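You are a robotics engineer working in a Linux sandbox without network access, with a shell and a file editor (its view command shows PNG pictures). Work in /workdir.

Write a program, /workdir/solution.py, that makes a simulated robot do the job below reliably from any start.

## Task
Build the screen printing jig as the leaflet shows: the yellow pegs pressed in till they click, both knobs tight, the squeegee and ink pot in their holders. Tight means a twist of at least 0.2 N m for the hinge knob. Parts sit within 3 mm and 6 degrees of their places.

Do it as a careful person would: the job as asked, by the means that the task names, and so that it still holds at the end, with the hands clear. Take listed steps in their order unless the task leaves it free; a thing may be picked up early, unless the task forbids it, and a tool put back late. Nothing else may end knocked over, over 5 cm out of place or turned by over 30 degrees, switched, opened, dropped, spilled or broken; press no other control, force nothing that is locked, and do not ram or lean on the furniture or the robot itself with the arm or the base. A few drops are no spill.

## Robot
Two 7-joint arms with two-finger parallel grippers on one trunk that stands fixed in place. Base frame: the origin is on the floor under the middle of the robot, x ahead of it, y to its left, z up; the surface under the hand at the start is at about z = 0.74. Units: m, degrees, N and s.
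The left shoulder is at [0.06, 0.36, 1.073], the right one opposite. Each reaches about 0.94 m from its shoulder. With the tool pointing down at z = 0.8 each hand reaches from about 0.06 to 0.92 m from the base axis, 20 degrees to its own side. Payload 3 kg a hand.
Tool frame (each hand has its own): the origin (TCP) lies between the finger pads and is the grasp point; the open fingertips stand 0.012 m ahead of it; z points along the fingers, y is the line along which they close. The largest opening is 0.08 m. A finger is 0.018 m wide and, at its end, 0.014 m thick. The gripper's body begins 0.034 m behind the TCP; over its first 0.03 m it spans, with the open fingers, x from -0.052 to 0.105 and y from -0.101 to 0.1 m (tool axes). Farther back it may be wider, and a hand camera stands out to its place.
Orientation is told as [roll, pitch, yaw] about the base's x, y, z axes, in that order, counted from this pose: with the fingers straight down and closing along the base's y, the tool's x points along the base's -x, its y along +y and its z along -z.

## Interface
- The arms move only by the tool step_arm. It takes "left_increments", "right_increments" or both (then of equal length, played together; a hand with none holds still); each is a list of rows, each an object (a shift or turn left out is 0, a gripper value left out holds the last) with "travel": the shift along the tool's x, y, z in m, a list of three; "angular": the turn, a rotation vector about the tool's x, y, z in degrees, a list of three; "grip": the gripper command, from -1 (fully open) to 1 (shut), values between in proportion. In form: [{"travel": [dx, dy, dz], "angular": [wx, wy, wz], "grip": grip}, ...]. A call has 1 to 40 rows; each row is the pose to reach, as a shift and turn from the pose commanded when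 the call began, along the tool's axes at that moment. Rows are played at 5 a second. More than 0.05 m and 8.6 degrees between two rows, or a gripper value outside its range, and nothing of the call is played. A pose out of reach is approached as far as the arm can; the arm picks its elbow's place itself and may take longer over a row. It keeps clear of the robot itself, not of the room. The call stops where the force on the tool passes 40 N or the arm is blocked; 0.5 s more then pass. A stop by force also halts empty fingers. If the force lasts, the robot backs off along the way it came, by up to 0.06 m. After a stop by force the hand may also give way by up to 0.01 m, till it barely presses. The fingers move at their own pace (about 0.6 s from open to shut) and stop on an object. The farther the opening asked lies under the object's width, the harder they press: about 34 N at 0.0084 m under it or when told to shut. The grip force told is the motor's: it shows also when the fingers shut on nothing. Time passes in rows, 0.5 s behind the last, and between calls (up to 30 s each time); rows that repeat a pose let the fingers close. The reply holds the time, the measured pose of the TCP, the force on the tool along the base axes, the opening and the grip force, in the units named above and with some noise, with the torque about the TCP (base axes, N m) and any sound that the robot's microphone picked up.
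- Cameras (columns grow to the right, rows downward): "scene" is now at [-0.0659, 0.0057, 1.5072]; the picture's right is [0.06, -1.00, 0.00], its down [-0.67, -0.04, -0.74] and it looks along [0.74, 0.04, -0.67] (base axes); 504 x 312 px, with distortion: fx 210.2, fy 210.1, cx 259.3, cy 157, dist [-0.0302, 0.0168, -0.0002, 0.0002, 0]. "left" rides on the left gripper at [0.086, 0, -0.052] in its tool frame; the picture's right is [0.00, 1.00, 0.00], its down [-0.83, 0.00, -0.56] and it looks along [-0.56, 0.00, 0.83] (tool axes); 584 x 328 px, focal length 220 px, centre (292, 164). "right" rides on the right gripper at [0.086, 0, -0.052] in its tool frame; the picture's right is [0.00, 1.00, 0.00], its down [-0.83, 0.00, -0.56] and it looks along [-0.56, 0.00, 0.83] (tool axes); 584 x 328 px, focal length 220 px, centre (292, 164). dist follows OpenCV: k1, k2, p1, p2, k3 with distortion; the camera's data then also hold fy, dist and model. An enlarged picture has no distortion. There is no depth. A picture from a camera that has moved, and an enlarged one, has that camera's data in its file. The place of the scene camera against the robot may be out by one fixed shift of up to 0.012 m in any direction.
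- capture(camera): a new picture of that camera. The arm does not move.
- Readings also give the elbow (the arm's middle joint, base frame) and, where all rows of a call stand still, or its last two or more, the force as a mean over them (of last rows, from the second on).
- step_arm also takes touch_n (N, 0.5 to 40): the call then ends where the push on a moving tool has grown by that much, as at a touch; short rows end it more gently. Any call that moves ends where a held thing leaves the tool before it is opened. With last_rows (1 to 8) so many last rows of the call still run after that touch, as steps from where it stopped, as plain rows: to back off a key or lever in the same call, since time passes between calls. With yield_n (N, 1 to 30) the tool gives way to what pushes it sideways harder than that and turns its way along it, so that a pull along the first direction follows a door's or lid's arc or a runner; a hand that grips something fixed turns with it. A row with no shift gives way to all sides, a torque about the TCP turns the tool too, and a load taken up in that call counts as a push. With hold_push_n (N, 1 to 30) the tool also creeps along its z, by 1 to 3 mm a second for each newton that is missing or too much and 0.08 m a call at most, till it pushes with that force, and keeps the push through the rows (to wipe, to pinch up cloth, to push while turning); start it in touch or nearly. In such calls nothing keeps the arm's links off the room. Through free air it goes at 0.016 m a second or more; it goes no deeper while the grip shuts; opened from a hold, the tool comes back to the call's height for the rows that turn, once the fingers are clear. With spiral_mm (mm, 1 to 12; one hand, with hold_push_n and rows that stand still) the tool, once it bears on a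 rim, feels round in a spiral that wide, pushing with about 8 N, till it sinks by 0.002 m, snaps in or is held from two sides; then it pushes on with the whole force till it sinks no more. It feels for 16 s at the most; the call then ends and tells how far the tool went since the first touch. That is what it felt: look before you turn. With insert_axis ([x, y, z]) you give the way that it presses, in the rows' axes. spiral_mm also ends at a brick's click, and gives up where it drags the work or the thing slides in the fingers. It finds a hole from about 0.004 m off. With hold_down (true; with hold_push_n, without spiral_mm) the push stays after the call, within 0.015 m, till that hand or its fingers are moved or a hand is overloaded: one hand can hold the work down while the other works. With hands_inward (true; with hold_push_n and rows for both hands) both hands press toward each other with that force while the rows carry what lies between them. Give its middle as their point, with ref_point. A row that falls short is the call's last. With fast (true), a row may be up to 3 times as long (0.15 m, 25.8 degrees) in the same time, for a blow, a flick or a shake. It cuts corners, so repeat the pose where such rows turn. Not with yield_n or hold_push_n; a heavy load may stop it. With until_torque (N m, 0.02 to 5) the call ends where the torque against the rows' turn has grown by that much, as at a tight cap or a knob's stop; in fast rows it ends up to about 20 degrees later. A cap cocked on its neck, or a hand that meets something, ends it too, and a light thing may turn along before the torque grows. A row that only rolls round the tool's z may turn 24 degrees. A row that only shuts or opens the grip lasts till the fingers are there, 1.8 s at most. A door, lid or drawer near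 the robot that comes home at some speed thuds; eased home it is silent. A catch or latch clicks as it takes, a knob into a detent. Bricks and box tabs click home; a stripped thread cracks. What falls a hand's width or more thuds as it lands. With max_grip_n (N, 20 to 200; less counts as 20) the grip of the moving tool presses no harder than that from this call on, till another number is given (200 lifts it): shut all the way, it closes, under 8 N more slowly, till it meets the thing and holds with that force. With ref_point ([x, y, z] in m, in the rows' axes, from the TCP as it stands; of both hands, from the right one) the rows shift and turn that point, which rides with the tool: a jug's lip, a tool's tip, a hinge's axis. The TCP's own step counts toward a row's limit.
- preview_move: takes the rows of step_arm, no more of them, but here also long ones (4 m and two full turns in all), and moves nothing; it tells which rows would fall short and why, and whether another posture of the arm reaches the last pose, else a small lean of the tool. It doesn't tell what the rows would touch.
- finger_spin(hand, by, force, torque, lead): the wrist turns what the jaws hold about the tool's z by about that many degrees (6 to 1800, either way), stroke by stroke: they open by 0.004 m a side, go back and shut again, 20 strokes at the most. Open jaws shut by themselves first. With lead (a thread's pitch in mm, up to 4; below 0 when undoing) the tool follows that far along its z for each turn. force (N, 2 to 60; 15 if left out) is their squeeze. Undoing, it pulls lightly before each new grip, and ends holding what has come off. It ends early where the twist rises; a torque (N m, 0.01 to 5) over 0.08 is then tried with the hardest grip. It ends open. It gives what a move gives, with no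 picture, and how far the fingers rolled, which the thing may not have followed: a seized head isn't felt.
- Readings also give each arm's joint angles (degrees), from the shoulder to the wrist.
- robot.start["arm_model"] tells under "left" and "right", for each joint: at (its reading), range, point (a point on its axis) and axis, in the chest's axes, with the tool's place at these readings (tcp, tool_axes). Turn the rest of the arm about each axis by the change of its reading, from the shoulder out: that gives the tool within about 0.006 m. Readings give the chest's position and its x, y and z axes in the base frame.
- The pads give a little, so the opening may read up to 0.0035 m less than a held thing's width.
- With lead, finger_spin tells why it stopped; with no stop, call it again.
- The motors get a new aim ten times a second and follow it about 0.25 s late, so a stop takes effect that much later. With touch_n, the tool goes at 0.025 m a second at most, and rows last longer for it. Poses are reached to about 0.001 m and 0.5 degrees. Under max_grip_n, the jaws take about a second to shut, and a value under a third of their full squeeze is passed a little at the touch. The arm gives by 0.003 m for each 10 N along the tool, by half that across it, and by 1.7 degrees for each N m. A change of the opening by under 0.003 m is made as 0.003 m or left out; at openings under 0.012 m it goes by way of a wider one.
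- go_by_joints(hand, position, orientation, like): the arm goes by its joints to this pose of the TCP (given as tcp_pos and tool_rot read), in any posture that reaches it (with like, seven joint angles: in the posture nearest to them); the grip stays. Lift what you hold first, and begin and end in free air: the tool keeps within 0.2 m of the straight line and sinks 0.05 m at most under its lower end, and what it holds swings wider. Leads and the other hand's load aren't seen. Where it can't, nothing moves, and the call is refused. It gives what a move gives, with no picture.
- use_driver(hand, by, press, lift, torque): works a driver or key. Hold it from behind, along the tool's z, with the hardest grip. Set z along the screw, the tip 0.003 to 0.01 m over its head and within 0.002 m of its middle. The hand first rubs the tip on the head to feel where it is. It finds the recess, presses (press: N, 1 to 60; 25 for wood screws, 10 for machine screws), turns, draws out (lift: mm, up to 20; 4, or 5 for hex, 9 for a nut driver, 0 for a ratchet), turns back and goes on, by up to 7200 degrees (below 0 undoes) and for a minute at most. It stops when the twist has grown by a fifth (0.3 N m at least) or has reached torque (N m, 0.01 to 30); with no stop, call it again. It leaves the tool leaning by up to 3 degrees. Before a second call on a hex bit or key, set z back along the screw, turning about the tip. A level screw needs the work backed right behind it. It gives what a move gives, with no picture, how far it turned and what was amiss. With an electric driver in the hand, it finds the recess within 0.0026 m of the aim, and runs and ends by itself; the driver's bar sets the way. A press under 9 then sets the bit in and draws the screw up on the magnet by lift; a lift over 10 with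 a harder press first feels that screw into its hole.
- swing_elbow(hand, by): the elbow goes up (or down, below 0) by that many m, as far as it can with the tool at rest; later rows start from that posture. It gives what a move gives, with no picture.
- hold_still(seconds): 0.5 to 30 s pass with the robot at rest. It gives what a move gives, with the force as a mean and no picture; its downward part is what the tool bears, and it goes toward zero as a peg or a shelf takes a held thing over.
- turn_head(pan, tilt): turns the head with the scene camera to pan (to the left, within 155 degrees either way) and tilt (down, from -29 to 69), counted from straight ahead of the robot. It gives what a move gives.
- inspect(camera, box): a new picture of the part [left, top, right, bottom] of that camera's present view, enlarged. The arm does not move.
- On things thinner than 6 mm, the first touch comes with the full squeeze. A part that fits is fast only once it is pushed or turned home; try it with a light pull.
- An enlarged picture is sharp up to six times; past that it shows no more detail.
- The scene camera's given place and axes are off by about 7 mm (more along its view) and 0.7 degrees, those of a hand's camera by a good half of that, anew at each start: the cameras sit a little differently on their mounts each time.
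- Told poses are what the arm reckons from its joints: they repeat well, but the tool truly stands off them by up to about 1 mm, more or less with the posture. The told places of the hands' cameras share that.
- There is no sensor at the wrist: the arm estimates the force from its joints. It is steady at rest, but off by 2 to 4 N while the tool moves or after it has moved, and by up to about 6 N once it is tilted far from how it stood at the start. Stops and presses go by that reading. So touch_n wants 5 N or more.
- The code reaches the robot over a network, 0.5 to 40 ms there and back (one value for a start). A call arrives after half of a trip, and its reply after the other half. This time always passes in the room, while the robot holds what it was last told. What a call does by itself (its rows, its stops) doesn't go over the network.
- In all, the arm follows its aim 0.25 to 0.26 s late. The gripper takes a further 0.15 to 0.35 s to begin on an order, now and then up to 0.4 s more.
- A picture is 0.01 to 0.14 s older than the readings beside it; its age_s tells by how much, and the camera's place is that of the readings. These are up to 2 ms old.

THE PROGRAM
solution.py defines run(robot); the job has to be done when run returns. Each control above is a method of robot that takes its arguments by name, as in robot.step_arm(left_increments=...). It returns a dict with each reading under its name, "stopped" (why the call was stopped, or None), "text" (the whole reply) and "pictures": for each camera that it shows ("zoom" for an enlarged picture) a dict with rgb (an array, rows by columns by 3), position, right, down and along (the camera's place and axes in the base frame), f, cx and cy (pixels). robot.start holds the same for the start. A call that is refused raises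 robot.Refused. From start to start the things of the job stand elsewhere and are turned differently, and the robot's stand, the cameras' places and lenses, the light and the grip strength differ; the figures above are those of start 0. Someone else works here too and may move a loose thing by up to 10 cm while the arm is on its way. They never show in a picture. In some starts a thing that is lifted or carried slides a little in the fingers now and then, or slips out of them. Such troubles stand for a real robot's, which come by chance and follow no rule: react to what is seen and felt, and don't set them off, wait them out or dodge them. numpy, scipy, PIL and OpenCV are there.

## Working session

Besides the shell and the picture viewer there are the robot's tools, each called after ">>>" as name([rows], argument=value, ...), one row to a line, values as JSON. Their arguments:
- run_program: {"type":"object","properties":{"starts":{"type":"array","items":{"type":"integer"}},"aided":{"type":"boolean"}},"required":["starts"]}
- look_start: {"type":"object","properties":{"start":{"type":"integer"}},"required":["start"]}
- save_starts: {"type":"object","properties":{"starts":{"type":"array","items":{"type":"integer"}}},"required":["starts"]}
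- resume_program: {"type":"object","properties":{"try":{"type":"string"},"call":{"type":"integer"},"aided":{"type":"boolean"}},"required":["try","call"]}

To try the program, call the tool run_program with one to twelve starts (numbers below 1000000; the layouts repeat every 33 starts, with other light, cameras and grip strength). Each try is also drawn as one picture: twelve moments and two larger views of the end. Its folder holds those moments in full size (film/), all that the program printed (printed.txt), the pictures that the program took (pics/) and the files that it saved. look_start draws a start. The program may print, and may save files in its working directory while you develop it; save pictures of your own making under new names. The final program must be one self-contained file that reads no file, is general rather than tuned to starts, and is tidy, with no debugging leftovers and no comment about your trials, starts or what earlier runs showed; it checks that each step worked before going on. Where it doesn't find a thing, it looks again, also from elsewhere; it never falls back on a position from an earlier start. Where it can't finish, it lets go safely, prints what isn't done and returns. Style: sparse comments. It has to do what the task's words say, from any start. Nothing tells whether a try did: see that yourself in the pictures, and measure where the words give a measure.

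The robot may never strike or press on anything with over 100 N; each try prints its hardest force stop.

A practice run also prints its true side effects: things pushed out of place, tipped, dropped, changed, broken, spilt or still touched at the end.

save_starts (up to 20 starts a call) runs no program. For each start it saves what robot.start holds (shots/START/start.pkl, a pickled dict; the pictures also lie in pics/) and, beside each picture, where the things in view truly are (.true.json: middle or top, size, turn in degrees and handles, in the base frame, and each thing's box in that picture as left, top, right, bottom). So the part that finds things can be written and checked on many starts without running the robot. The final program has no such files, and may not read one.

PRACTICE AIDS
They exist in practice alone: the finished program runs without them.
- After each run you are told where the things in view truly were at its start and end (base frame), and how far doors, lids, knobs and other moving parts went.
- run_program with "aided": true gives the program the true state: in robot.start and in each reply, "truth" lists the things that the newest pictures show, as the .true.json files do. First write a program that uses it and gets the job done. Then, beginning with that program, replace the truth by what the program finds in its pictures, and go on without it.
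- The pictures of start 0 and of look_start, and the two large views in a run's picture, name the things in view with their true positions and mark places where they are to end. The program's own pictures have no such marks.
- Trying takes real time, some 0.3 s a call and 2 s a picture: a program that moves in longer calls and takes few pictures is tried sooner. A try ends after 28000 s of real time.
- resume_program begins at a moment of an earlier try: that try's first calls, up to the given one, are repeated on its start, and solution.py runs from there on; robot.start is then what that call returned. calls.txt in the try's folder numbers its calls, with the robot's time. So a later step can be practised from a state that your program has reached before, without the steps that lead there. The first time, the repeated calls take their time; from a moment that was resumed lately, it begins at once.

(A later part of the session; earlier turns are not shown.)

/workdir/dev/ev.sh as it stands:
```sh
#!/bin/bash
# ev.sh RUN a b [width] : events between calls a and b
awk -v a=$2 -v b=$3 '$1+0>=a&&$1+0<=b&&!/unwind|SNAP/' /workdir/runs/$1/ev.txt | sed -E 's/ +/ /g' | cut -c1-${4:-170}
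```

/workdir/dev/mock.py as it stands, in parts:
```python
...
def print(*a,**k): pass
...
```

```bash
cd /workdir && for s in 23 25 26 12; do echo "== $s"; grep -nE "make_room|drag|push|put_aside|NOPLAN|!|set_down|hand_over" runs/029_start$s/ev.txt | sed -E 's/ +/ /g' | cut -c1-190; done
```

```text
== 23
34:92 t182 > hand_over R seat[17 36 -9]
51:140 t255 > set_down R seat[-63 36 -9]
57:157 t293 > hand_over R seat[-63 36 -9]
74:201 t365 > set_down R seat[-88 0 -9]
80:218 t404 > hand_over R seat[-88 0 -9]
112:299 t531 > make_room platen[850.2 -407.9 755.4] y89.0 t0.1 s0.77 e[0.2 1.1 0.4] seat[-22 0 0]
113:299 t531 > drag R [846.6 -446.1 777.6] yaw30 tilt13 [-29 -28 0] 0.003
246:608 t1373 > push R [547.6 -56.6 757.6] yaw2 tilt0 [106 3 0] 0.080 35
== 25
34:98 t198 > hand_over R seat[17 36 -9]
51:145 t271 > hand_over R seat[-63 36 -9]
68:188 t337 > set_down R seat[-88 0 -9]
74:205 t377 > hand_over R seat[-88 0 -9]
111:299 t522 > make_room shim[621.2 454.5 756.4] y72.6 t26.5 s0.92 e[-0.8 -0.5 0.4] seat[75 85 0]
112:299 t522 > drag L [618.4 469.7 777.9] yaw-30 tilt13 [16 8 0] 0.003
235:586 t1335 > push L [528.8 57.8 757.9] yaw-2 tilt0 [74 -3 0] 0.080 35
== 26
34:95 t191 > hand_over R seat[17 36 -9]
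51:142 t262 > hand_over R seat[-63 36 -9]
68:187 t333 > hand_over R seat[-88 0 -9]
141:375 t653 ! line_up the block slipped out block[676.4 -349.0 759.7] y0.0 t0.2 s0.83 e[-0.6 0.0 0.7]
159:428 t738 ! line_up the screen slipped out screen[860.1 239.8 756.5] y-92.9 t0.2 s0.61 e[22.1 10.8 0.5]
235:612 t1347 > make_room squeegee[893.2 -357.2 757.7] y23.9 t90.2 s0.81 e[0.2 -1.2 0.7] seat[105 0 2]
236:612 t1347 > drag R [890.2 -388.0 783.1] yaw30 tilt25 [-40 -103 0] 0.003
241:630 t1392 > hand_over R seat[105 0 2]
255:656 t1443 > push R [547.3 -60.0 758.0] yaw2 tilt0 [107 4 0] 0.080 35
== 12
34:99 t203 > hand_over R seat[17 36 -9]
51:144 t273 > hand_over R seat[-63 36 -9]
67:184 t336 > make_room peg[751.3 -213.9 755.8] y-44.2 t90.0 s0.76 e[1.3 0.1 0.8] seat[-88 0 -9]
68:184 t336 > drag R [748.4 -220.9 774.8] yaw136 tilt0 [20 20 -0] 0.001
73:202 t382 > set_down R seat[-88 0 -9]
79:219 t421 > hand_over R seat[-88 0 -9]
107:296 t539 > set_down R seat[-22 0 0]
113:315 t570 ! line_up the platen slipped out platen[817.1 -325.0 755.3] y162.0 t0.2 s0.71 e[1.1 -0.0 0.3]
249:636 t1428 > push L [531.0 60.5 758.0] yaw-3 tilt0 [73 -4 0] 0.080 35
```

```bash
cd /workdir
python3 -c "
from PIL import Image
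for s in (23,26):
    im=Image.open(f'runs/029_start{s}/film.png'); print(im.size)
"; ls runs/029_start26/film
```

```text
(1280, 1000)
(1280, 1000)
00_0s.png
01_35s.png
02_77s.png
03_159s.png
04_229s.png
05_320s.png
06_497s.png
07_690s.png
08_899s.png
09_1104s.png
10_1320s.png
11_1477s.png
```

View /workdir/runs/029_start26/film.png

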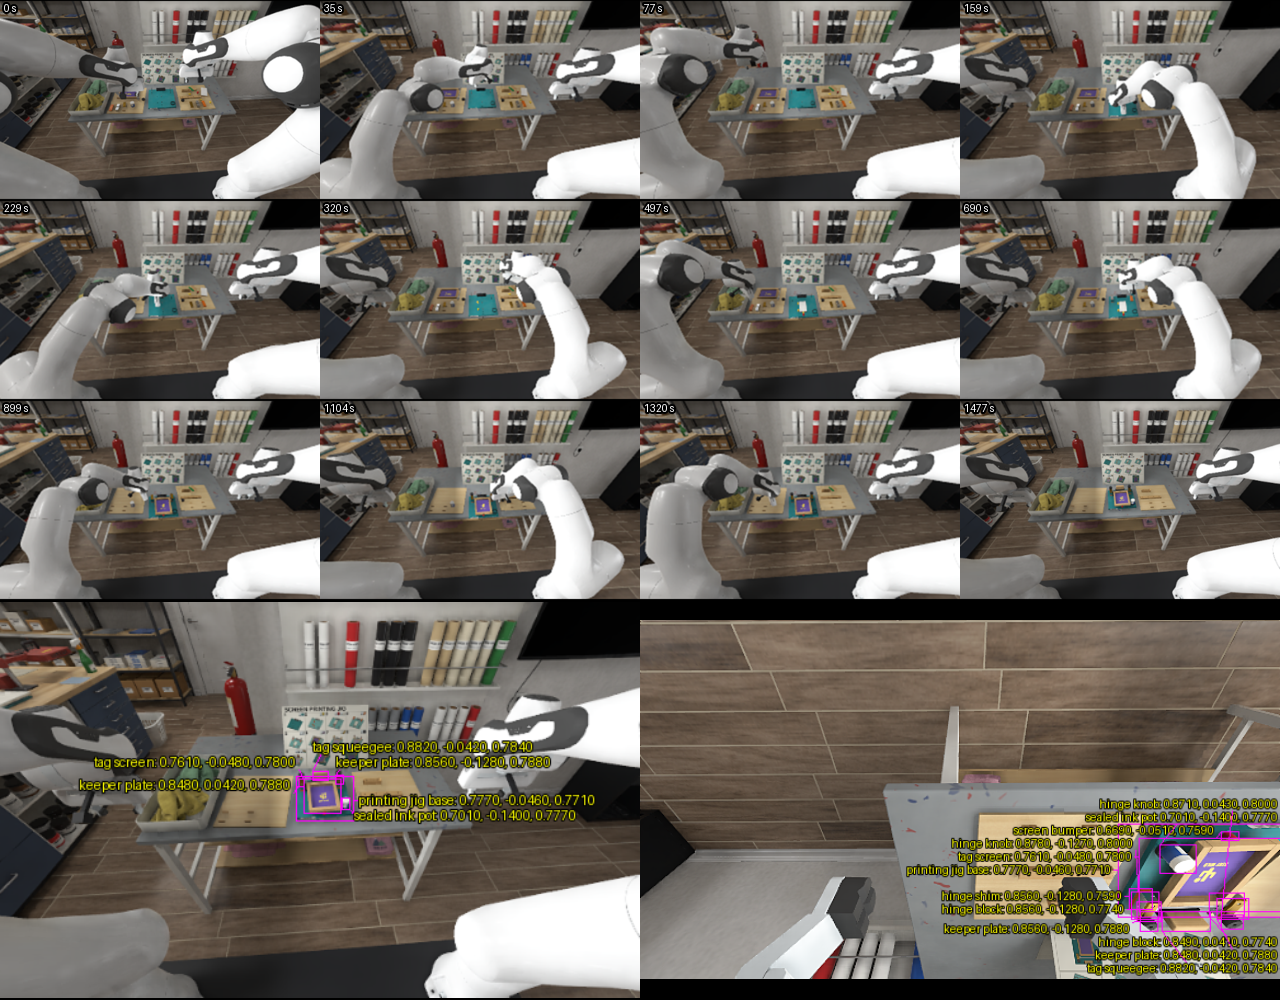

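```bash
cd /workdir && dev/ev.sh 029_start26 605 680 200; echo; dev/ev.sh 029_start23 295 330 200
```

```text
607 t1334 = follow_base base[684.9 -55.2 773.5] y0.7 t0.0 s0.00 e[-0.1 -1.2 0.5] 
607 t1334 = sits True ink pot[606.3 -146.4 777.6] y-89.6 t1.6 s0.79 e[1.3 -0.4 0.6] 
612 t1347 = examine squeegee[893.2 -357.2 757.7] y23.9 t90.2 s0.81 e[0.2 -1.2 0.7] 
612 t1347 > make_room squeegee[893.2 -357.2 757.7] y23.9 t90.2 s0.81 e[0.2 -1.2 0.7] seat[105 0 2]
612 t1347 > drag R [890.2 -388.0 783.1] yaw30 tilt25 [-40 -103 0] 0.003
623 t1382 = examine squeegee[854.5 -458.3 757.7] y24.8 t89.7 s0.76 e[-0.5 -1.3 0.7] 
623 t1382 > pick squeegee[854.5 -458.3 757.7] y24.8 t89.7 s0.76 e[-0.5 -1.3 0.7] R hand over c4.9 w72 tilt23 at[0 8 17] z[0.0 -0.9 0.4]
628 t1390 = grip w71.1 squeegee[854.8 -458.5 757.7] y24.6 t89.9 s0.88 e[-0.2 -1.5 0.7] 
630 t1392 > hand_over R seat[105 0 2]
631 t1392 = look_in_hand squeegee[854.9 -458.4 783.6] y24.5 t90.1 s0.93 e[-0.1 -0.4 0.6] in [19.0 0.1 1.0][-52.2 -52.2 79.1] 
632 t1392 = meeting [680.0 0.0 854.8] yaw70 tilt45 
634 t1398 = look_in_hand squeegee[684.7 11.7 851.2] y159.8 t70.3 s0.64 e[-0.3 -0.3 0.2] in [19.1 0.1 -0.1][-50.0 -50.2 79.7] 
637 t1403 = look_in_hand hidden in [19.1 0.1 -0.1][-50.0 -50.2 79.7] 
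639 t1409 = grip w72.0 squeegee[684.5 10.9 849.9] y159.4 t73.1 s0.51 e[-0.5 -1.1 -0.1] 
648 t1427 = look_in_hand squeegee[790.6 -53.9 823.1] y91.0 t0.4 s0.87 e[0.6 0.1 1.1] in [12.4 -0.0 44.2][-115.0 -115.1 22.5] 
648 t1427 = follow_base base[685.7 -54.6 773.5] y0.7 t0.0 s0.81 e[0.7 -0.6 0.5] 
648 t1427 = line_up [785.4 -53.4 803.1] yaw1 tilt22 
652 t1440 = insert True off[-0.0 -0.1 0.1] 
656 t1443 = follow_base base[685.7 -54.6 773.5] y0.7 t0.0 s0.00 e[0.7 -0.6 0.5] 
656 t1443 = sits True squeegee[791.1 -53.4 785.3] y90.8 t0.1 s0.99 e[1.1 -0.4 1.3] 
656 t1443 > put_base_back 
656 t1443 > push R [547.3 -60.0 758.0] yaw2 tilt0 [107 4 0] 0.080 35
665 t1471 = follow_base base[778.1 -47.7 773.5] y2.4 t0.0 s0.67 e[1.1 -1.7 0.5] 
665 t1471 > check 
667 t1472 = follow_base base[778.1 -47.3 773.5] y2.5 t0.0 s0.70 e[1.1 -1.3 0.5] 
669 t1472 = follow_base base[778.0 -47.1 773.5] y2.5 t0.0 s0.70 e[1.0 -1.1 0.5] 
669 t1472 = sits True ink pot[701.5 -141.1 778.6] y-87.5 t1.1 s0.92 e[0.5 -1.1 1.6] 
671 t1472 = follow_base base[777.9 -47.0 773.5] y2.5 t0.0 s0.67 e[0.9 -1.0 0.5] 
671 t1472 = sits True squeegee[882.2 -42.5 784.9] y92.3 t0.5 s0.98 e[0.2 -0.5 0.9] 

299 t531 = examine platen[850.2 -407.9 755.4] y89.0 t0.1 s0.77 e[0.2 1.1 0.4] 
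299 t531 > make_room platen[850.2 -407.9 755.4] y89.0 t0.1 s0.77 e[0.2 1.1 0.4] seat[-22 0 0]
299 t531 > drag R [846.6 -446.1 777.6] yaw30 tilt13 [-29 -28 0] 0.003
309 t558 = examine platen[821.2 -435.9 755.4] y88.7 t0.2 s0.76 e[0.2 1.1 0.4] 
309 t558 > pick platen[821.2 -435.9 755.4] y88.7 t0.2 s0.76 e[0.2 1.1 0.4] R seat c0.2 w56 tilt0 at[-0 0 15] z[0.0 0.0 -1.0]
314 t569 = grip w55.5 platen[820.8 -436.0 755.3] y88.7 t0.1 s0.76 e[-0.2 1.0 0.3] 
319 t576 = look_in_hand platen[663.4 -52.6 786.9] y1.1 t0.1 s0.92 e[0.4 0.4 -0.1] in [0.4 0.3 15.5][0.5 179.8 -0.3] 
319 t576 = follow_base base[686.7 -52.5 773.1] y0.4 t0.0 s0.58 e[-0.3 0.5 0.1] 
319 t576 = line_up [664.6 -52.9 770.5] yaw0 tilt0 
321 t582 = insert True off[0.5 0.3 0.4] 
325 t585 = follow_base base[686.4 -52.6 773.1] y0.3 t0.0 s0.80 e[-0.6 0.4 0.1] 
325 t585 = sits True platen[664.1 -52.3 762.2] y0.3 t0.1 s0.76 e[-0.9 0.7 0.2] 
```

```bash
cd /workdir && cat src/10_geometry.py src/15_parts.py src/17_hand.py
```

```text
"""Builds the screen printing jig with two arms and their hand cameras."""

import re
from contextlib import suppress
from functools import cached_property, lru_cache, partial
from itertools import islice

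import cv2
import numpy as np
from scipy.spatial.transform import Rotation

MM = 0.001
X, Y, Z = np.eye(3)


class Setback(Exception):
    """A step did not work out."""


TROUBLES = Setback, ValueError, IndexError, cv2.error  # the last three come from a fit that has nothing to go on


# ---------------------------------------------------------------- geometry

def norm(v):
    return np.linalg.norm(v, axis=-1)


def unit(v):
    v = np.asarray(v, float)
    return v / np.maximum(norm(v), 1e-12)[..., None]


def from_rotvec(v):
    return Rotation.from_rotvec(v, degrees=True).as_matrix()


def rotvec(R):
    return Rotation.from_matrix(R).as_rotvec(degrees=True)


def turn(axis, degrees):
    return from_rotvec(np.multiply.outer(degrees, unit(axis)))


def angle(a, b):
    return np.degrees(np.arccos(np.clip((unit(a) * unit(b)).sum(-1), -1, 1)))


def heading(v):
    return np.degrees(np.arctan2(v[..., 1], v[..., 0]))


def wrap(degrees, period=360):
    return (degrees + period / 2) % period - period / 2


def align(a, b):
    """The least rotation that takes direction a to direction b."""
    axis = np.cross(a, b)
    if norm(axis) < 1e-9:
        axis = np.cross(a, X if abs(unit(a)[0]) < 0.9 else Y)
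    return turn(axis, angle(a, b))


def circle(radius, count=12):
    return turn(Z, np.arange(count) * 360 / count) @ X * radius


def grid(xs, ys, zs):
    return np.stack(np.meshgrid(xs, ys, zs, indexing="ij"), -1).reshape(-1, 3).astype(float)


def lattice(low, high, pitch):
    """Points from one corner of a box to the other, at most the pitch apart."""
    return grid(*[np.linspace(a, b, int(np.ceil((b - a) / pitch - 1e-6)) + 1) for a, b in zip(low, high)])


def ramp(x, zero, one):
    return np.clip((x - zero) / (one - zero), 0, 1)


def beyond(v, limit):
    """The part of a vector that exceeds a length."""
    return unit(v) * max(norm(v) - limit, 0)


class Pose:
    """A rigid placement, or an array of them."""

    def __init__(self, p=(0, 0, 0), R=np.eye(3)):
        self.p, self.R = np.asarray(p, float), np.asarray(R, float)

    def __matmul__(self, other):
        if isinstance(other, Pose):
            return Pose(self.p + (self.R @ other.p[..., None])[..., 0], self.R @ other.R)
        return np.asarray(other, float) @ self.R.swapaxes(-1, -2) + (self.p[:, None] if self.p.ndim > 1 else self.p)

    def __getitem__(self, index):
        return Pose(self.p[index], self.R[index])

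    def __len__(self):
        return len(self.p)

    def inv(self):
        back = self.R.swapaxes(-1, -2)
        return Pose(-(back @ self.p[..., None])[..., 0], back)

    def moved(self, shift):
        return Pose(self.p + shift, self.R)

    def raised(self, height):
        return self.moved(height * Z)

    def turned(self, R, about):
        return Pose(about + (R @ (self.p - about)[..., None])[..., 0], R @ self.R)


def flat(x, y, z, yaw=0.0):
    return Pose((x, y, z), turn(Z, yaw))


def stack(poses):
    return Pose([pose.p for pose in poses], [pose.R for pose in poses])


def spins(degrees):
    return Pose(np.zeros((len(degrees), 3)), turn(Z, degrees))


class Shape:
    """Boxes and rods (given in mm), with the edges and the coloured spots that a camera can see of them."""

    def __init__(self, pitch=3.0):
        self.pitch = pitch
        self.boxes, self.rods = [], []
        self.edges = np.zeros((0, 12))  # centre of the rounding, tangent, outward, radius, side, weight
        self.spots, self.colours = np.zeros((0, 6)), np.zeros(0, int)

    def _edge(self, centre, tangent, outward, radius, side, weight):
        n = len(centre)
        columns = [centre * MM] + [np.broadcast_to(v, (n, 3)) for v in (tangent, outward)]
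        columns += [np.full((n, 1), v) for v in (radius * MM, side, weight)]
        if weight:
            self.edges = np.vstack([self.edges, np.hstack(columns)])

    def _stations(self, low, high):
        n = int(np.clip(round((high - low) / self.pitch), 2, 24))
        return low + (high - low) * (np.arange(n) + 0.7) / (n + 0.4)

    def paint(self, colour, points, normals=Z):
        if colour is not None:
            points = np.asarray(points, float) * MM
            self.spots = np.vstack([self.spots, np.hstack([points, np.broadcast_to(normals, points.shape)])])
            self.colours = np.r_[self.colours, [colour] * len(points)]
        return self

    def box(self, xs, ys, zs, colour=None, bevel=0.5, weight=1.0):
        span = np.sort([xs, ys, zs], axis=1).astype(float)
        self.boxes.append((span.T * MM, bevel * MM))
        for k in range(3):
            i, j = (k + 1) % 3, (k + 2) % 3
            along = self._stations(span[k, 0] + bevel, span[k, 1] - bevel)
            for a in (0, 1):
                for b in (0, 1):
                    outward = np.zeros(3)
                    outward[[i, j]] = 2 * a - 1, 2 * b - 1
                    centre = np.zeros((len(along), 3))
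                    centre[:, k], centre[:, i], centre[:, j] = along, span[i, a], span[j, b]
                    self._edge(centre - bevel * outward, np.eye(3)[k], unit(outward), bevel, 0, weight)
                inner = [low + (high - low) * np.array([0.25, 0.75] if high - low < 40 else [0.07, 0.36, 0.64, 0.93])
                         for low, high in span]
                inner[k] = span[k, a]
                self.paint(colour, grid(*inner), np.eye(3)[k] * (2 * a - 1))
        return self

    def rim(self, centre, radius, weight=1.0, axis=Z, facing=0, bevel=0.0):
        radial = circle(1, int(np.clip(2 * np.pi * radius / self.pitch, 16, 36))) @ align(Z, axis).T
        centres = np.array(centre) + (radius - bevel) * radial - bevel * facing * axis
        self._edge(centres, np.cross(axis, radial), unit(radial + facing * axis), bevel, 0, weight)
        return self

    def rod(self, start, end, radius, colour=None, bevel=0.5, weight=1.0, ends=(-1, 1)):
        start, end = np.array(start, float), np.array(end, float)
        axis, length = unit(end - start), norm(end - start)
        self.rods.append((start * MM, axis, length * MM, radius * MM, bevel * MM))
        centres = start + np.outer(self._stations(bevel, length - bevel), axis)
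        radial = circle(1, 8) @ align(Z, axis).T
        for side in (-1, 1):
            self._edge(centres, axis, np.zeros(3), radius, side, weight)
            self.paint(colour, (start + end) / 2 + side * 0.22 * length * axis + radius * radial, radial)
        for facing in ends:
            centre = end if facing > 0 else start
            self.rim(centre, radius, weight, axis, facing, bevel).paint(colour, centre + 0.6 * radius * radial, facing * axis)
        return self

    def hides(self, points, eye, grow=None):
        """Which of the points lie in or behind a solid, seen from the eye."""
        ray = eye - points
        ray[np.abs(ray) < 1e-9] = 1e-9
        hidden = np.zeros(len(points), bool)
        for span, bevel in self.boxes:
            inset = 0.15 * MM + 0.4 * bevel if grow is None else -grow
            a, b = (span[0] + inset - points) / ray, (span[1] - inset - points) / ray
            enter, leave = np.minimum(a, b).max(1), np.maximum(a, b).min(1)
            hidden |= (leave > np.maximum(enter, 0)) & (enter < 1)
        for start, axis, length, radius, bevel in self.rods:
            inset = 0.15 * MM + 0.4 * bevel if grow is None else -grow
            offset = points - start
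            h, dh = offset @ axis, ray @ axis + 1e-12
            o, d = offset - np.outer(h, axis), ray - np.outer(dh, axis)
            dd, od = (d * d).sum(1) + 1e-15, (o * d).sum(1)
            gap = od ** 2 - dd * ((o * o).sum(1) - (radius - inset) ** 2)
            root = np.sqrt(np.maximum(gap, 0))
            a, b = (inset - h) / dh, (length - inset - h) / dh
            enter = np.maximum((-od - root) / dd, np.minimum(a, b))
            leave = np.minimum((-od + root) / dd, np.maximum(a, b))
            hidden |= (gap > 0) & (leave > np.maximum(enter, 0)) & (enter < 1)
        return hidden

    def holds(self, points, grow):
        inside = np.zeros(points.shape[:-1], bool)
        for span, _ in self.boxes:
            inside |= ((points > span[0] - grow) & (points < span[1] + grow)).all(-1)
        for start, axis, length, radius, _ in self.rods:
            h = (points - start) @ axis
            inside |= (h > -grow) & (h < length + grow) & (norm(points - start - h[..., None] * axis) < radius + grow)
        return inside

    def outline(self, eye, most=None):
        """The edge points that the eye sees, their tangents and their weights."""
        edges = self.edges if most is None else self.edges[::-(-len(self.edges) // most)]
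        centre, tangent, outward = edges[:, 0:3], edges[:, 3:6], edges[:, 6:9]
        radius, side, weight = edges[:, 9:].T
        normal = unit(np.cross(tangent, centre - eye))
        lean = (normal * outward).sum(1)
        normal *= np.where(side != 0, side, np.sign(lean))[:, None]
        crease = (side == 0) & (np.abs(lean) < 0.7) & (radius > 0)
        normal[crease] = outward[crease]
        points = centre + radius[:, None] * normal
        weight = weight * np.where(crease, np.where(radius > 1.5 * MM, 0, 0.4), 1) * ~self.hides(points, eye)
        return points[weight > 0], tangent[weight > 0], weight[weight > 0]

    def patches(self, eye, up):
        """The lit coloured spots that the eye sees, and their colours."""
        points, normals = self.spots[:, :3], self.spots[:, 3:]
        seen = ((unit(eye - points) * normals).sum(1) > 0.3) & (normals @ up > -0.3)
        seen &= (normals @ up > 0.6) | ~np.isin(self.colours, MIRRORING)
        seen[seen] = ~self.hides(points[seen] + 0.3 * MM * normals[seen], eye, 0)
        return points[seen], self.colours[seen]

    def hulls(self):
        """The corner points of each solid."""
        for span, _ in self.boxes:
            yield grid(*span.T)
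        for start, axis, length, radius, _ in self.rods:
            ring = start + circle(radius) @ align(Z, axis).T
            yield np.vstack([ring, ring + length * axis])

    def skin(self, pitch):
        """Points on the surface."""
        points = []
        for span, _ in self.boxes:
            points += [lattice(np.where(axis, face, span[0]), np.where(axis, face, span[1]), pitch)
                       for axis in np.eye(3) for face in span]
        for start, axis, length, radius, _ in self.rods:
            ring = circle(radius, int(2 * np.pi * radius / pitch) + 4) @ align(Z, axis).T
            points += [start + ring + h * axis for h in np.linspace(0, length, int(length / pitch) + 2)]
            points += [start + share * ring + h * axis for h in (0, length) for share in (0.2, 0.6)]
        points = np.unique(np.vstack(points).round(5), axis=0)
        return points[~self.holds(points, -0.1 * MM)]


# ---------------------------------------------------------------- the things of the job (mm)

YELLOW, RED, ORANGE, BRASS, STEEL, BLACK, DARK, WHITE, BLUE, GREEN, PURPLE, TEAL, WOOD = range(13)
MIRRORING = (BRASS, STEEL)
UPRIGHT, ON_SIDE, OVERTURNED = turn(X, np.array([0, 90, 180]))
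BASE_HEIGHT = 15 * MM
TRAY_HEIGHT = 8.3 * MM
TRAY_TO_EDGE = 215 * MM  # from a tray's middle to the table's near edge
SAFE_OVERHANG = 17 * MM  # the base's feet are then still on the table


class Kind:
    """A shape with its symmetry about z (0: round), the ways it can lie, the rolls about x that look alike,
    and its pinches: closing axis, middle along that axis, width and cost."""

    def __init__(self, name, shape, period=360, lies=(UPRIGHT,), twins=(), pinches=()):
        self.name, self.shape, self.period, self.lies, self.twins, self.pinches = name, shape, period, lies, twins, pinches
        self.corners = np.vstack(list(shape.hulls()))
        self.middle = (self.corners.min(0) + self.corners.max(0)) / 2
        self.radius = norm(self.corners - self.middle).max()
        self.tolerance = max(self.radius / 14, MM)
        self.colours = set(shape.colours[:1]) | set(shape.colours) - {BLACK, DARK, STEEL}
        self.likenesses = spins(np.arange(0, 360, period or 22.5))

    @cached_property
    def core(self):
        inside = grid(*np.linspace(self.corners.min(0), self.corners.max(0), 15)[1:-1].T)
        return inside[self.shape.holds(inside, 0)]

    @cached_property
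    def skin(self):
        return self.shape.skin(max(self.radius / 14, 3 * MM))


class Thing:
    def __init__(self, kind, pose, score=1.0, evidence=0.0):
        self.kind, self.pose, self.score, self.evidence = kind, pose, score, evidence
        self.tries = 0  # at picking it up

    @property
    def middle(self):
        return self.pose @ self.kind.middle

    @property
    def corners(self):
        return self.pose @ self.kind.corners

    @property
    def face(self):
        """The direction in its own frame that is up if it lies flat."""
        up = self.pose.R[2]
        if self.kind.period == 0 and abs(up[2]) < 0.5:
            return unit(up * (1, 1, 0))
        return np.sign(up) * (np.abs(up) == np.abs(up).max())


class Seat:
    """Where a part belongs on the base, and from how far above that it has to come straight down."""

    def __init__(self, x, y, z, entry, yaw=0):
        self.pose, self.entry = flat(x * MM, y * MM, z * MM, yaw), entry * MM
        self.drop = min(0.4 * self.entry, 6 * MM)  # from this high it may be let go


def add_slot(shape, x, y, colour):
    for side in (-1, 1):
        shape.box(x + side * np.array([3.75, 10.75]), (y - 41.7, y + 41.7), (0, 22), colour, weight=0.7)
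        shape.box((x - 3.75, x + 3.75), y + side * np.array([36, 41.7]), (0, 22), weight=0.3)
    return shape


def base_shape():
    shape = Shape(5).box((-120, 120), (-115, 115), (-12, 0), weight=0.8).paint(TEAL, grid((-110, -35, 40, 110), (-60, 60, 105), 0))
    add_slot(shape, 105, 0, BLACK).paint(BLACK, circle(18.4, 8) + (-80, -91, 8))
    shape.rod((-80, -91, 0), (-80, -91, 8), 19.8, bevel=1, weight=0.6)
    for x, y in ((17, 36.5), (-63, 36.5), (-88.5, 0), (-108, 0)):
        shape.rim((x, y, 0), 3.45)
    for x in (15, -60):
        shape.rod((x, 0, 0), (x, 0, 7.5), 3.9, weight=0)
    for y in (-85, 85):
        shape.rod((53, y, 0), (53, y, 35), 3, weight=0.3, ends=()).rod((97, y, 0), (97, y, 48), 3, weight=0.3, ends=())
    return shape


def stud_shape(radius, length, colour):
    return Shape(2).rod((0, 0, 0), (0, 0, 9), 3.5, colour, 1, ends=(-1,)).rod((0, 0, 9), (0, 0, 9 + length), radius, colour, 0.7)


def bar_shape(height, colour):
    shape = Shape()
    if colour == STEEL:
        shape.box((-33, 33), (-11, 11), (0, 11), weight=0.5).paint(STEEL, grid((-28, -12, 12, 28), (-6, 6), 0), -Z)
        shape.box((-33, -6.5), (-11, 11), (11, height), STEEL).box((6.5, 33), (-11, 11), (11, height), STEEL)
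        for z, normal in ((0, -Z), (height, Z)):
            shape.paint(DARK, grid((-23, -21, 21, 23), (-1, 1), z), normal)
    else:
        shape.box((-33, 33), (-11, 11), (0, height), colour)
    for centre in grid((-22, 22), 0, (0, height)):
        shape.rim(centre, 3.5)
    return shape


def knob_shape():
    shape = Shape(2.5).rod((0, 0, 0), (0, 0, 7), 8, BLACK, ends=(-1,), weight=0.6).rod((0, 0, 7), (0, 0, 19), 14.2, BLACK, 1)
    return shape.rim((0, 0, 19), 3.3).rim((0, 0, 0), 3.3)


def platen_shape():
    return Shape(4).box((-57, 57), (-28, 28), (0, 10), weight=0.5).box((-57, 57), (-28, 28), (10, 14), WHITE)


def screen_shape():
    shape = Shape(6).box((-176, -29), (-51, 51), (1, 2), weight=0).paint(PURPLE, grid((-160, -130, -75, -45), (-34, 34), 2))
    for xs in ((-190, -176), (-29, -15)):
        shape.box(xs, (-65, 65), (0, 16))
    for side in (-1, 1):
        shape.box((-176, -29), (51 * side, 65 * side), (0, 16)).box((-15, 7), (60 * side, 72 * side), (2, 13), weight=0.6)
    return shape.rod((0, -95, 7), (0, 95, 7), 4).paint(STEEL, grid(0, (-40, -20, 20, 40), 11))


def squeegee_shape():
    shape = Shape(3.5).box((-35, 35), (-3, 3), (0, 20), GREEN, 1.2).box((-36, 36), (-9, 9), (19.8, 55), WOOD, 4.1)
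    return shape.paint(WOOD, grid((-24, -12, 0, 12, 24), (-2, 2), 55))


def pot_shape():
    shape = Shape().rod((0, 0, 0), (0, 0, 32), 16, bevel=1, ends=(-1,)).rod((0, 0, 32), (0, 0, 44), 16.5, WHITE, 1)
    return shape.paint(BLUE, circle(16) + 4 * Z, circle(1)).paint(BLUE, circle(9, 8), -Z)


def tray_shape(rests, rack):
    shape = Shape(5).box((-164.7, 164.7), (-144.7, 144.7), (-8.3, 0)).paint(WOOD, grid((-150, -60, 60, 150), (-130, 0, 130), 0))
    for x, y, _ in grid((-140, -91), rests, 0):
        shape.box((x - 2.5, x + 2.5), (y - 13.3, y + 13.3), (0, 8))
    if rack:
        add_slot(shape.box((-33, -7), (-58, 128), (0, 12)), 70, 60, None)
        for y in (-40, 10, 60, 110):
            shape.rim((-20, y, 12), 4)
    return shape


def leaflet_room():
    shape = Shape(99)
    for k in range(9):
        shape.box((17 * k, 200), (-340, 340), (0, 30 * k + 30))
    return shape


def bar_pinches(height):
    return (Y, 0, 22, 0), (X, 0, 66, 0.7), (Z, height / 2, height, 0.5)


def stud_pinches(radius, length):
    return (Y, 0, 2 * radius, 0), (Y, 0, 7, 0.2), (Z, (9 + length) / 2, 9 + length, 0.5)


ANY_WAY = UPRIGHT, ON_SIDE, OVERTURNED
BASE = Kind("base", base_shape())
PEG = Kind("peg", stud_shape(7, 15, YELLOW), 0, ANY_WAY, (180,), stud_pinches(7, 15))
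BUMPER = Kind("bumper", stud_shape(8, 17, RED), 0, ANY_WAY, (180,), stud_pinches(8, 17))
PLATEN = Kind("platen", platen_shape(), 180, pinches=[(Y, 0, 56, 0)])
SHIM = Kind("shim", bar_shape(8, ORANGE), 180, ANY_WAY[:2], pinches=bar_pinches(8))
BLOCK = Kind("block", bar_shape(22, STEEL), 180, ANY_WAY, (90, 180, 270), bar_pinches(22))
SCREEN = Kind("screen", screen_shape(), pinches=[(Y, 58, 14, 0), (Y, -58, 14, 0), (X, -22, 14, 0.3), (X, -183, 14, 0.5)])
KEEPER = Kind("keeper", bar_shape(6, BRASS), 180, ANY_WAY[:2], pinches=bar_pinches(6))
KNOB = Kind("knob", knob_shape(), 0, ANY_WAY, (180,), [(Y, 0, 28, 0), (Y, 0, 16, 0.5), (Z, 9.5, 19, 0.5)])
POT = Kind("ink pot", pot_shape(), 0, ANY_WAY, (180,), [(Y, 0, 32.4, 0), (Z, 22, 44, 0.5)])
SQUEEGEE = Kind("squeegee", squeegee_shape(), 180, ANY_WAY, pinches=[(Y, 0, 18, 0), (X, 0, 72, 0.7)])
PARTS = SCREEN, PLATEN, POT, SHIM, KEEPER, PEG, BUMPER, KNOB, SQUEEGEE, BLOCK

TRAYS = {"left": Kind("tray", tray_shape((8, 114), False)), "right": Kind("tray", tray_shape((-56, 50), True))}
STOCK = {"left": [SCREEN, POT, SHIM, KEEPER, KNOB, BLOCK],
         "right": [PLATEN, SHIM, KEEPER, PEG, PEG, PEG, BUMPER, KNOB, SQUEEGEE, BLOCK]}
BIN_RIM = Kind("rim", Shape(8).box((-150, 150), (0, 4), (-1, 0)))
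BIN = Kind("bin", Shape(99).box((-200, 320), (-2, 70), (-60, 1)).box((-200, 320), (70, 330), (-60, 60)))
BEHIND_TRAYS = Kind("leaflet", leaflet_room())

STEPS = {
    PEG: [Seat(17, 36.5, -9, 9), Seat(-63, 36.5, -9, 9), Seat(-88.5, 0, -9, 9)],
    BUMPER: [Seat(-108, 0, -9, 9)],
    PLATEN: [Seat(-22.5, 0, 0, 8)],
    SHIM: [Seat(75, y, 0, 48) for y in (-85, 85)],
    BLOCK: [Seat(75, y, 8, 40) for y in (-85, 85)],
    SCREEN: [Seat(75, 0, 16, 11)],
    KEEPER: [Seat(75, y, 30, 18) for y in (-85, 85)],
    KNOB: [Seat(97, y, 42, 6) for y in (-85, 85)],
    POT: [Seat(-80, -91, 0, 8)],
    SQUEEGEE: [Seat(105, 0, 2, 20, 90)],
}
KNOB_TRAVEL, KNOB_TORQUE = 6 * MM, 0.35
PUSH_FITS, FIRM_PUSH, LIGHT_PUSH = (PEG, BUMPER), 31, 14
PINS = np.array([(15, 0, 0), (-60, 0, 0)]) * MM


# ---------------------------------------------------------------- the hand (tool frame, mm)

WIDE_OPEN = 0.08
FINGER_LENGTH = 12 * MM
PAD_MIDDLE, PAD_HALF = 3.3 * MM, 8.5 * MM


@lru_cache(maxsize=64)
def fingers(width, gap=0.0):
    """The room that the fingers sweep between a width and a gap more on each side."""
    shape = Shape(99)
    for side in (-1, 1):
        for inner, outer, zs in ((0, 14.5, (-5.5, 12)), (2, 20, (-14, -5.5)), (2, 26, (-35, -14))):
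            shape.box((-9, 9), side * (width / MM / 2 + np.array([inner, outer + gap / MM])), zs, weight=0)
    return Kind("fingers", shape)


def body_shape():
    shape = Shape(99).box((-20, 20), (-101, 101), (-48, -34.5)).box((-30, 30), (-101, 101), (-100, -48))
    shape.box((-52, -30), (-16, 16), (-82, -45)).box((30, 74), (-25, 25), (-90, -58))
    for xs, z in (((74, 97), -49), ((97, 106), -54), ((106, 115), -64)):
        shape.box(xs, (-25, 25), (-90, z))
    return shape


BODY = Kind("hand", body_shape())
BODY_POINTS = BODY.shape.skin(10 * MM)
BODY_POINTS = np.vstack([BODY_POINTS[BODY_POINTS[:, 2] > -0.085], *(circle(0.05) - z * Z for z in (0.12, 0.16, 0.2, 0.24))])


@lru_cache(maxsize=64)
def finger_points(width, gap):
    """Points on the fingers, those of the tips first."""
    points = fingers(width, gap).shape.skin(4.6 * MM)
    points = points[points[:, 2] > -0.024]
    return points[np.argsort(-points[:, 2])]
```

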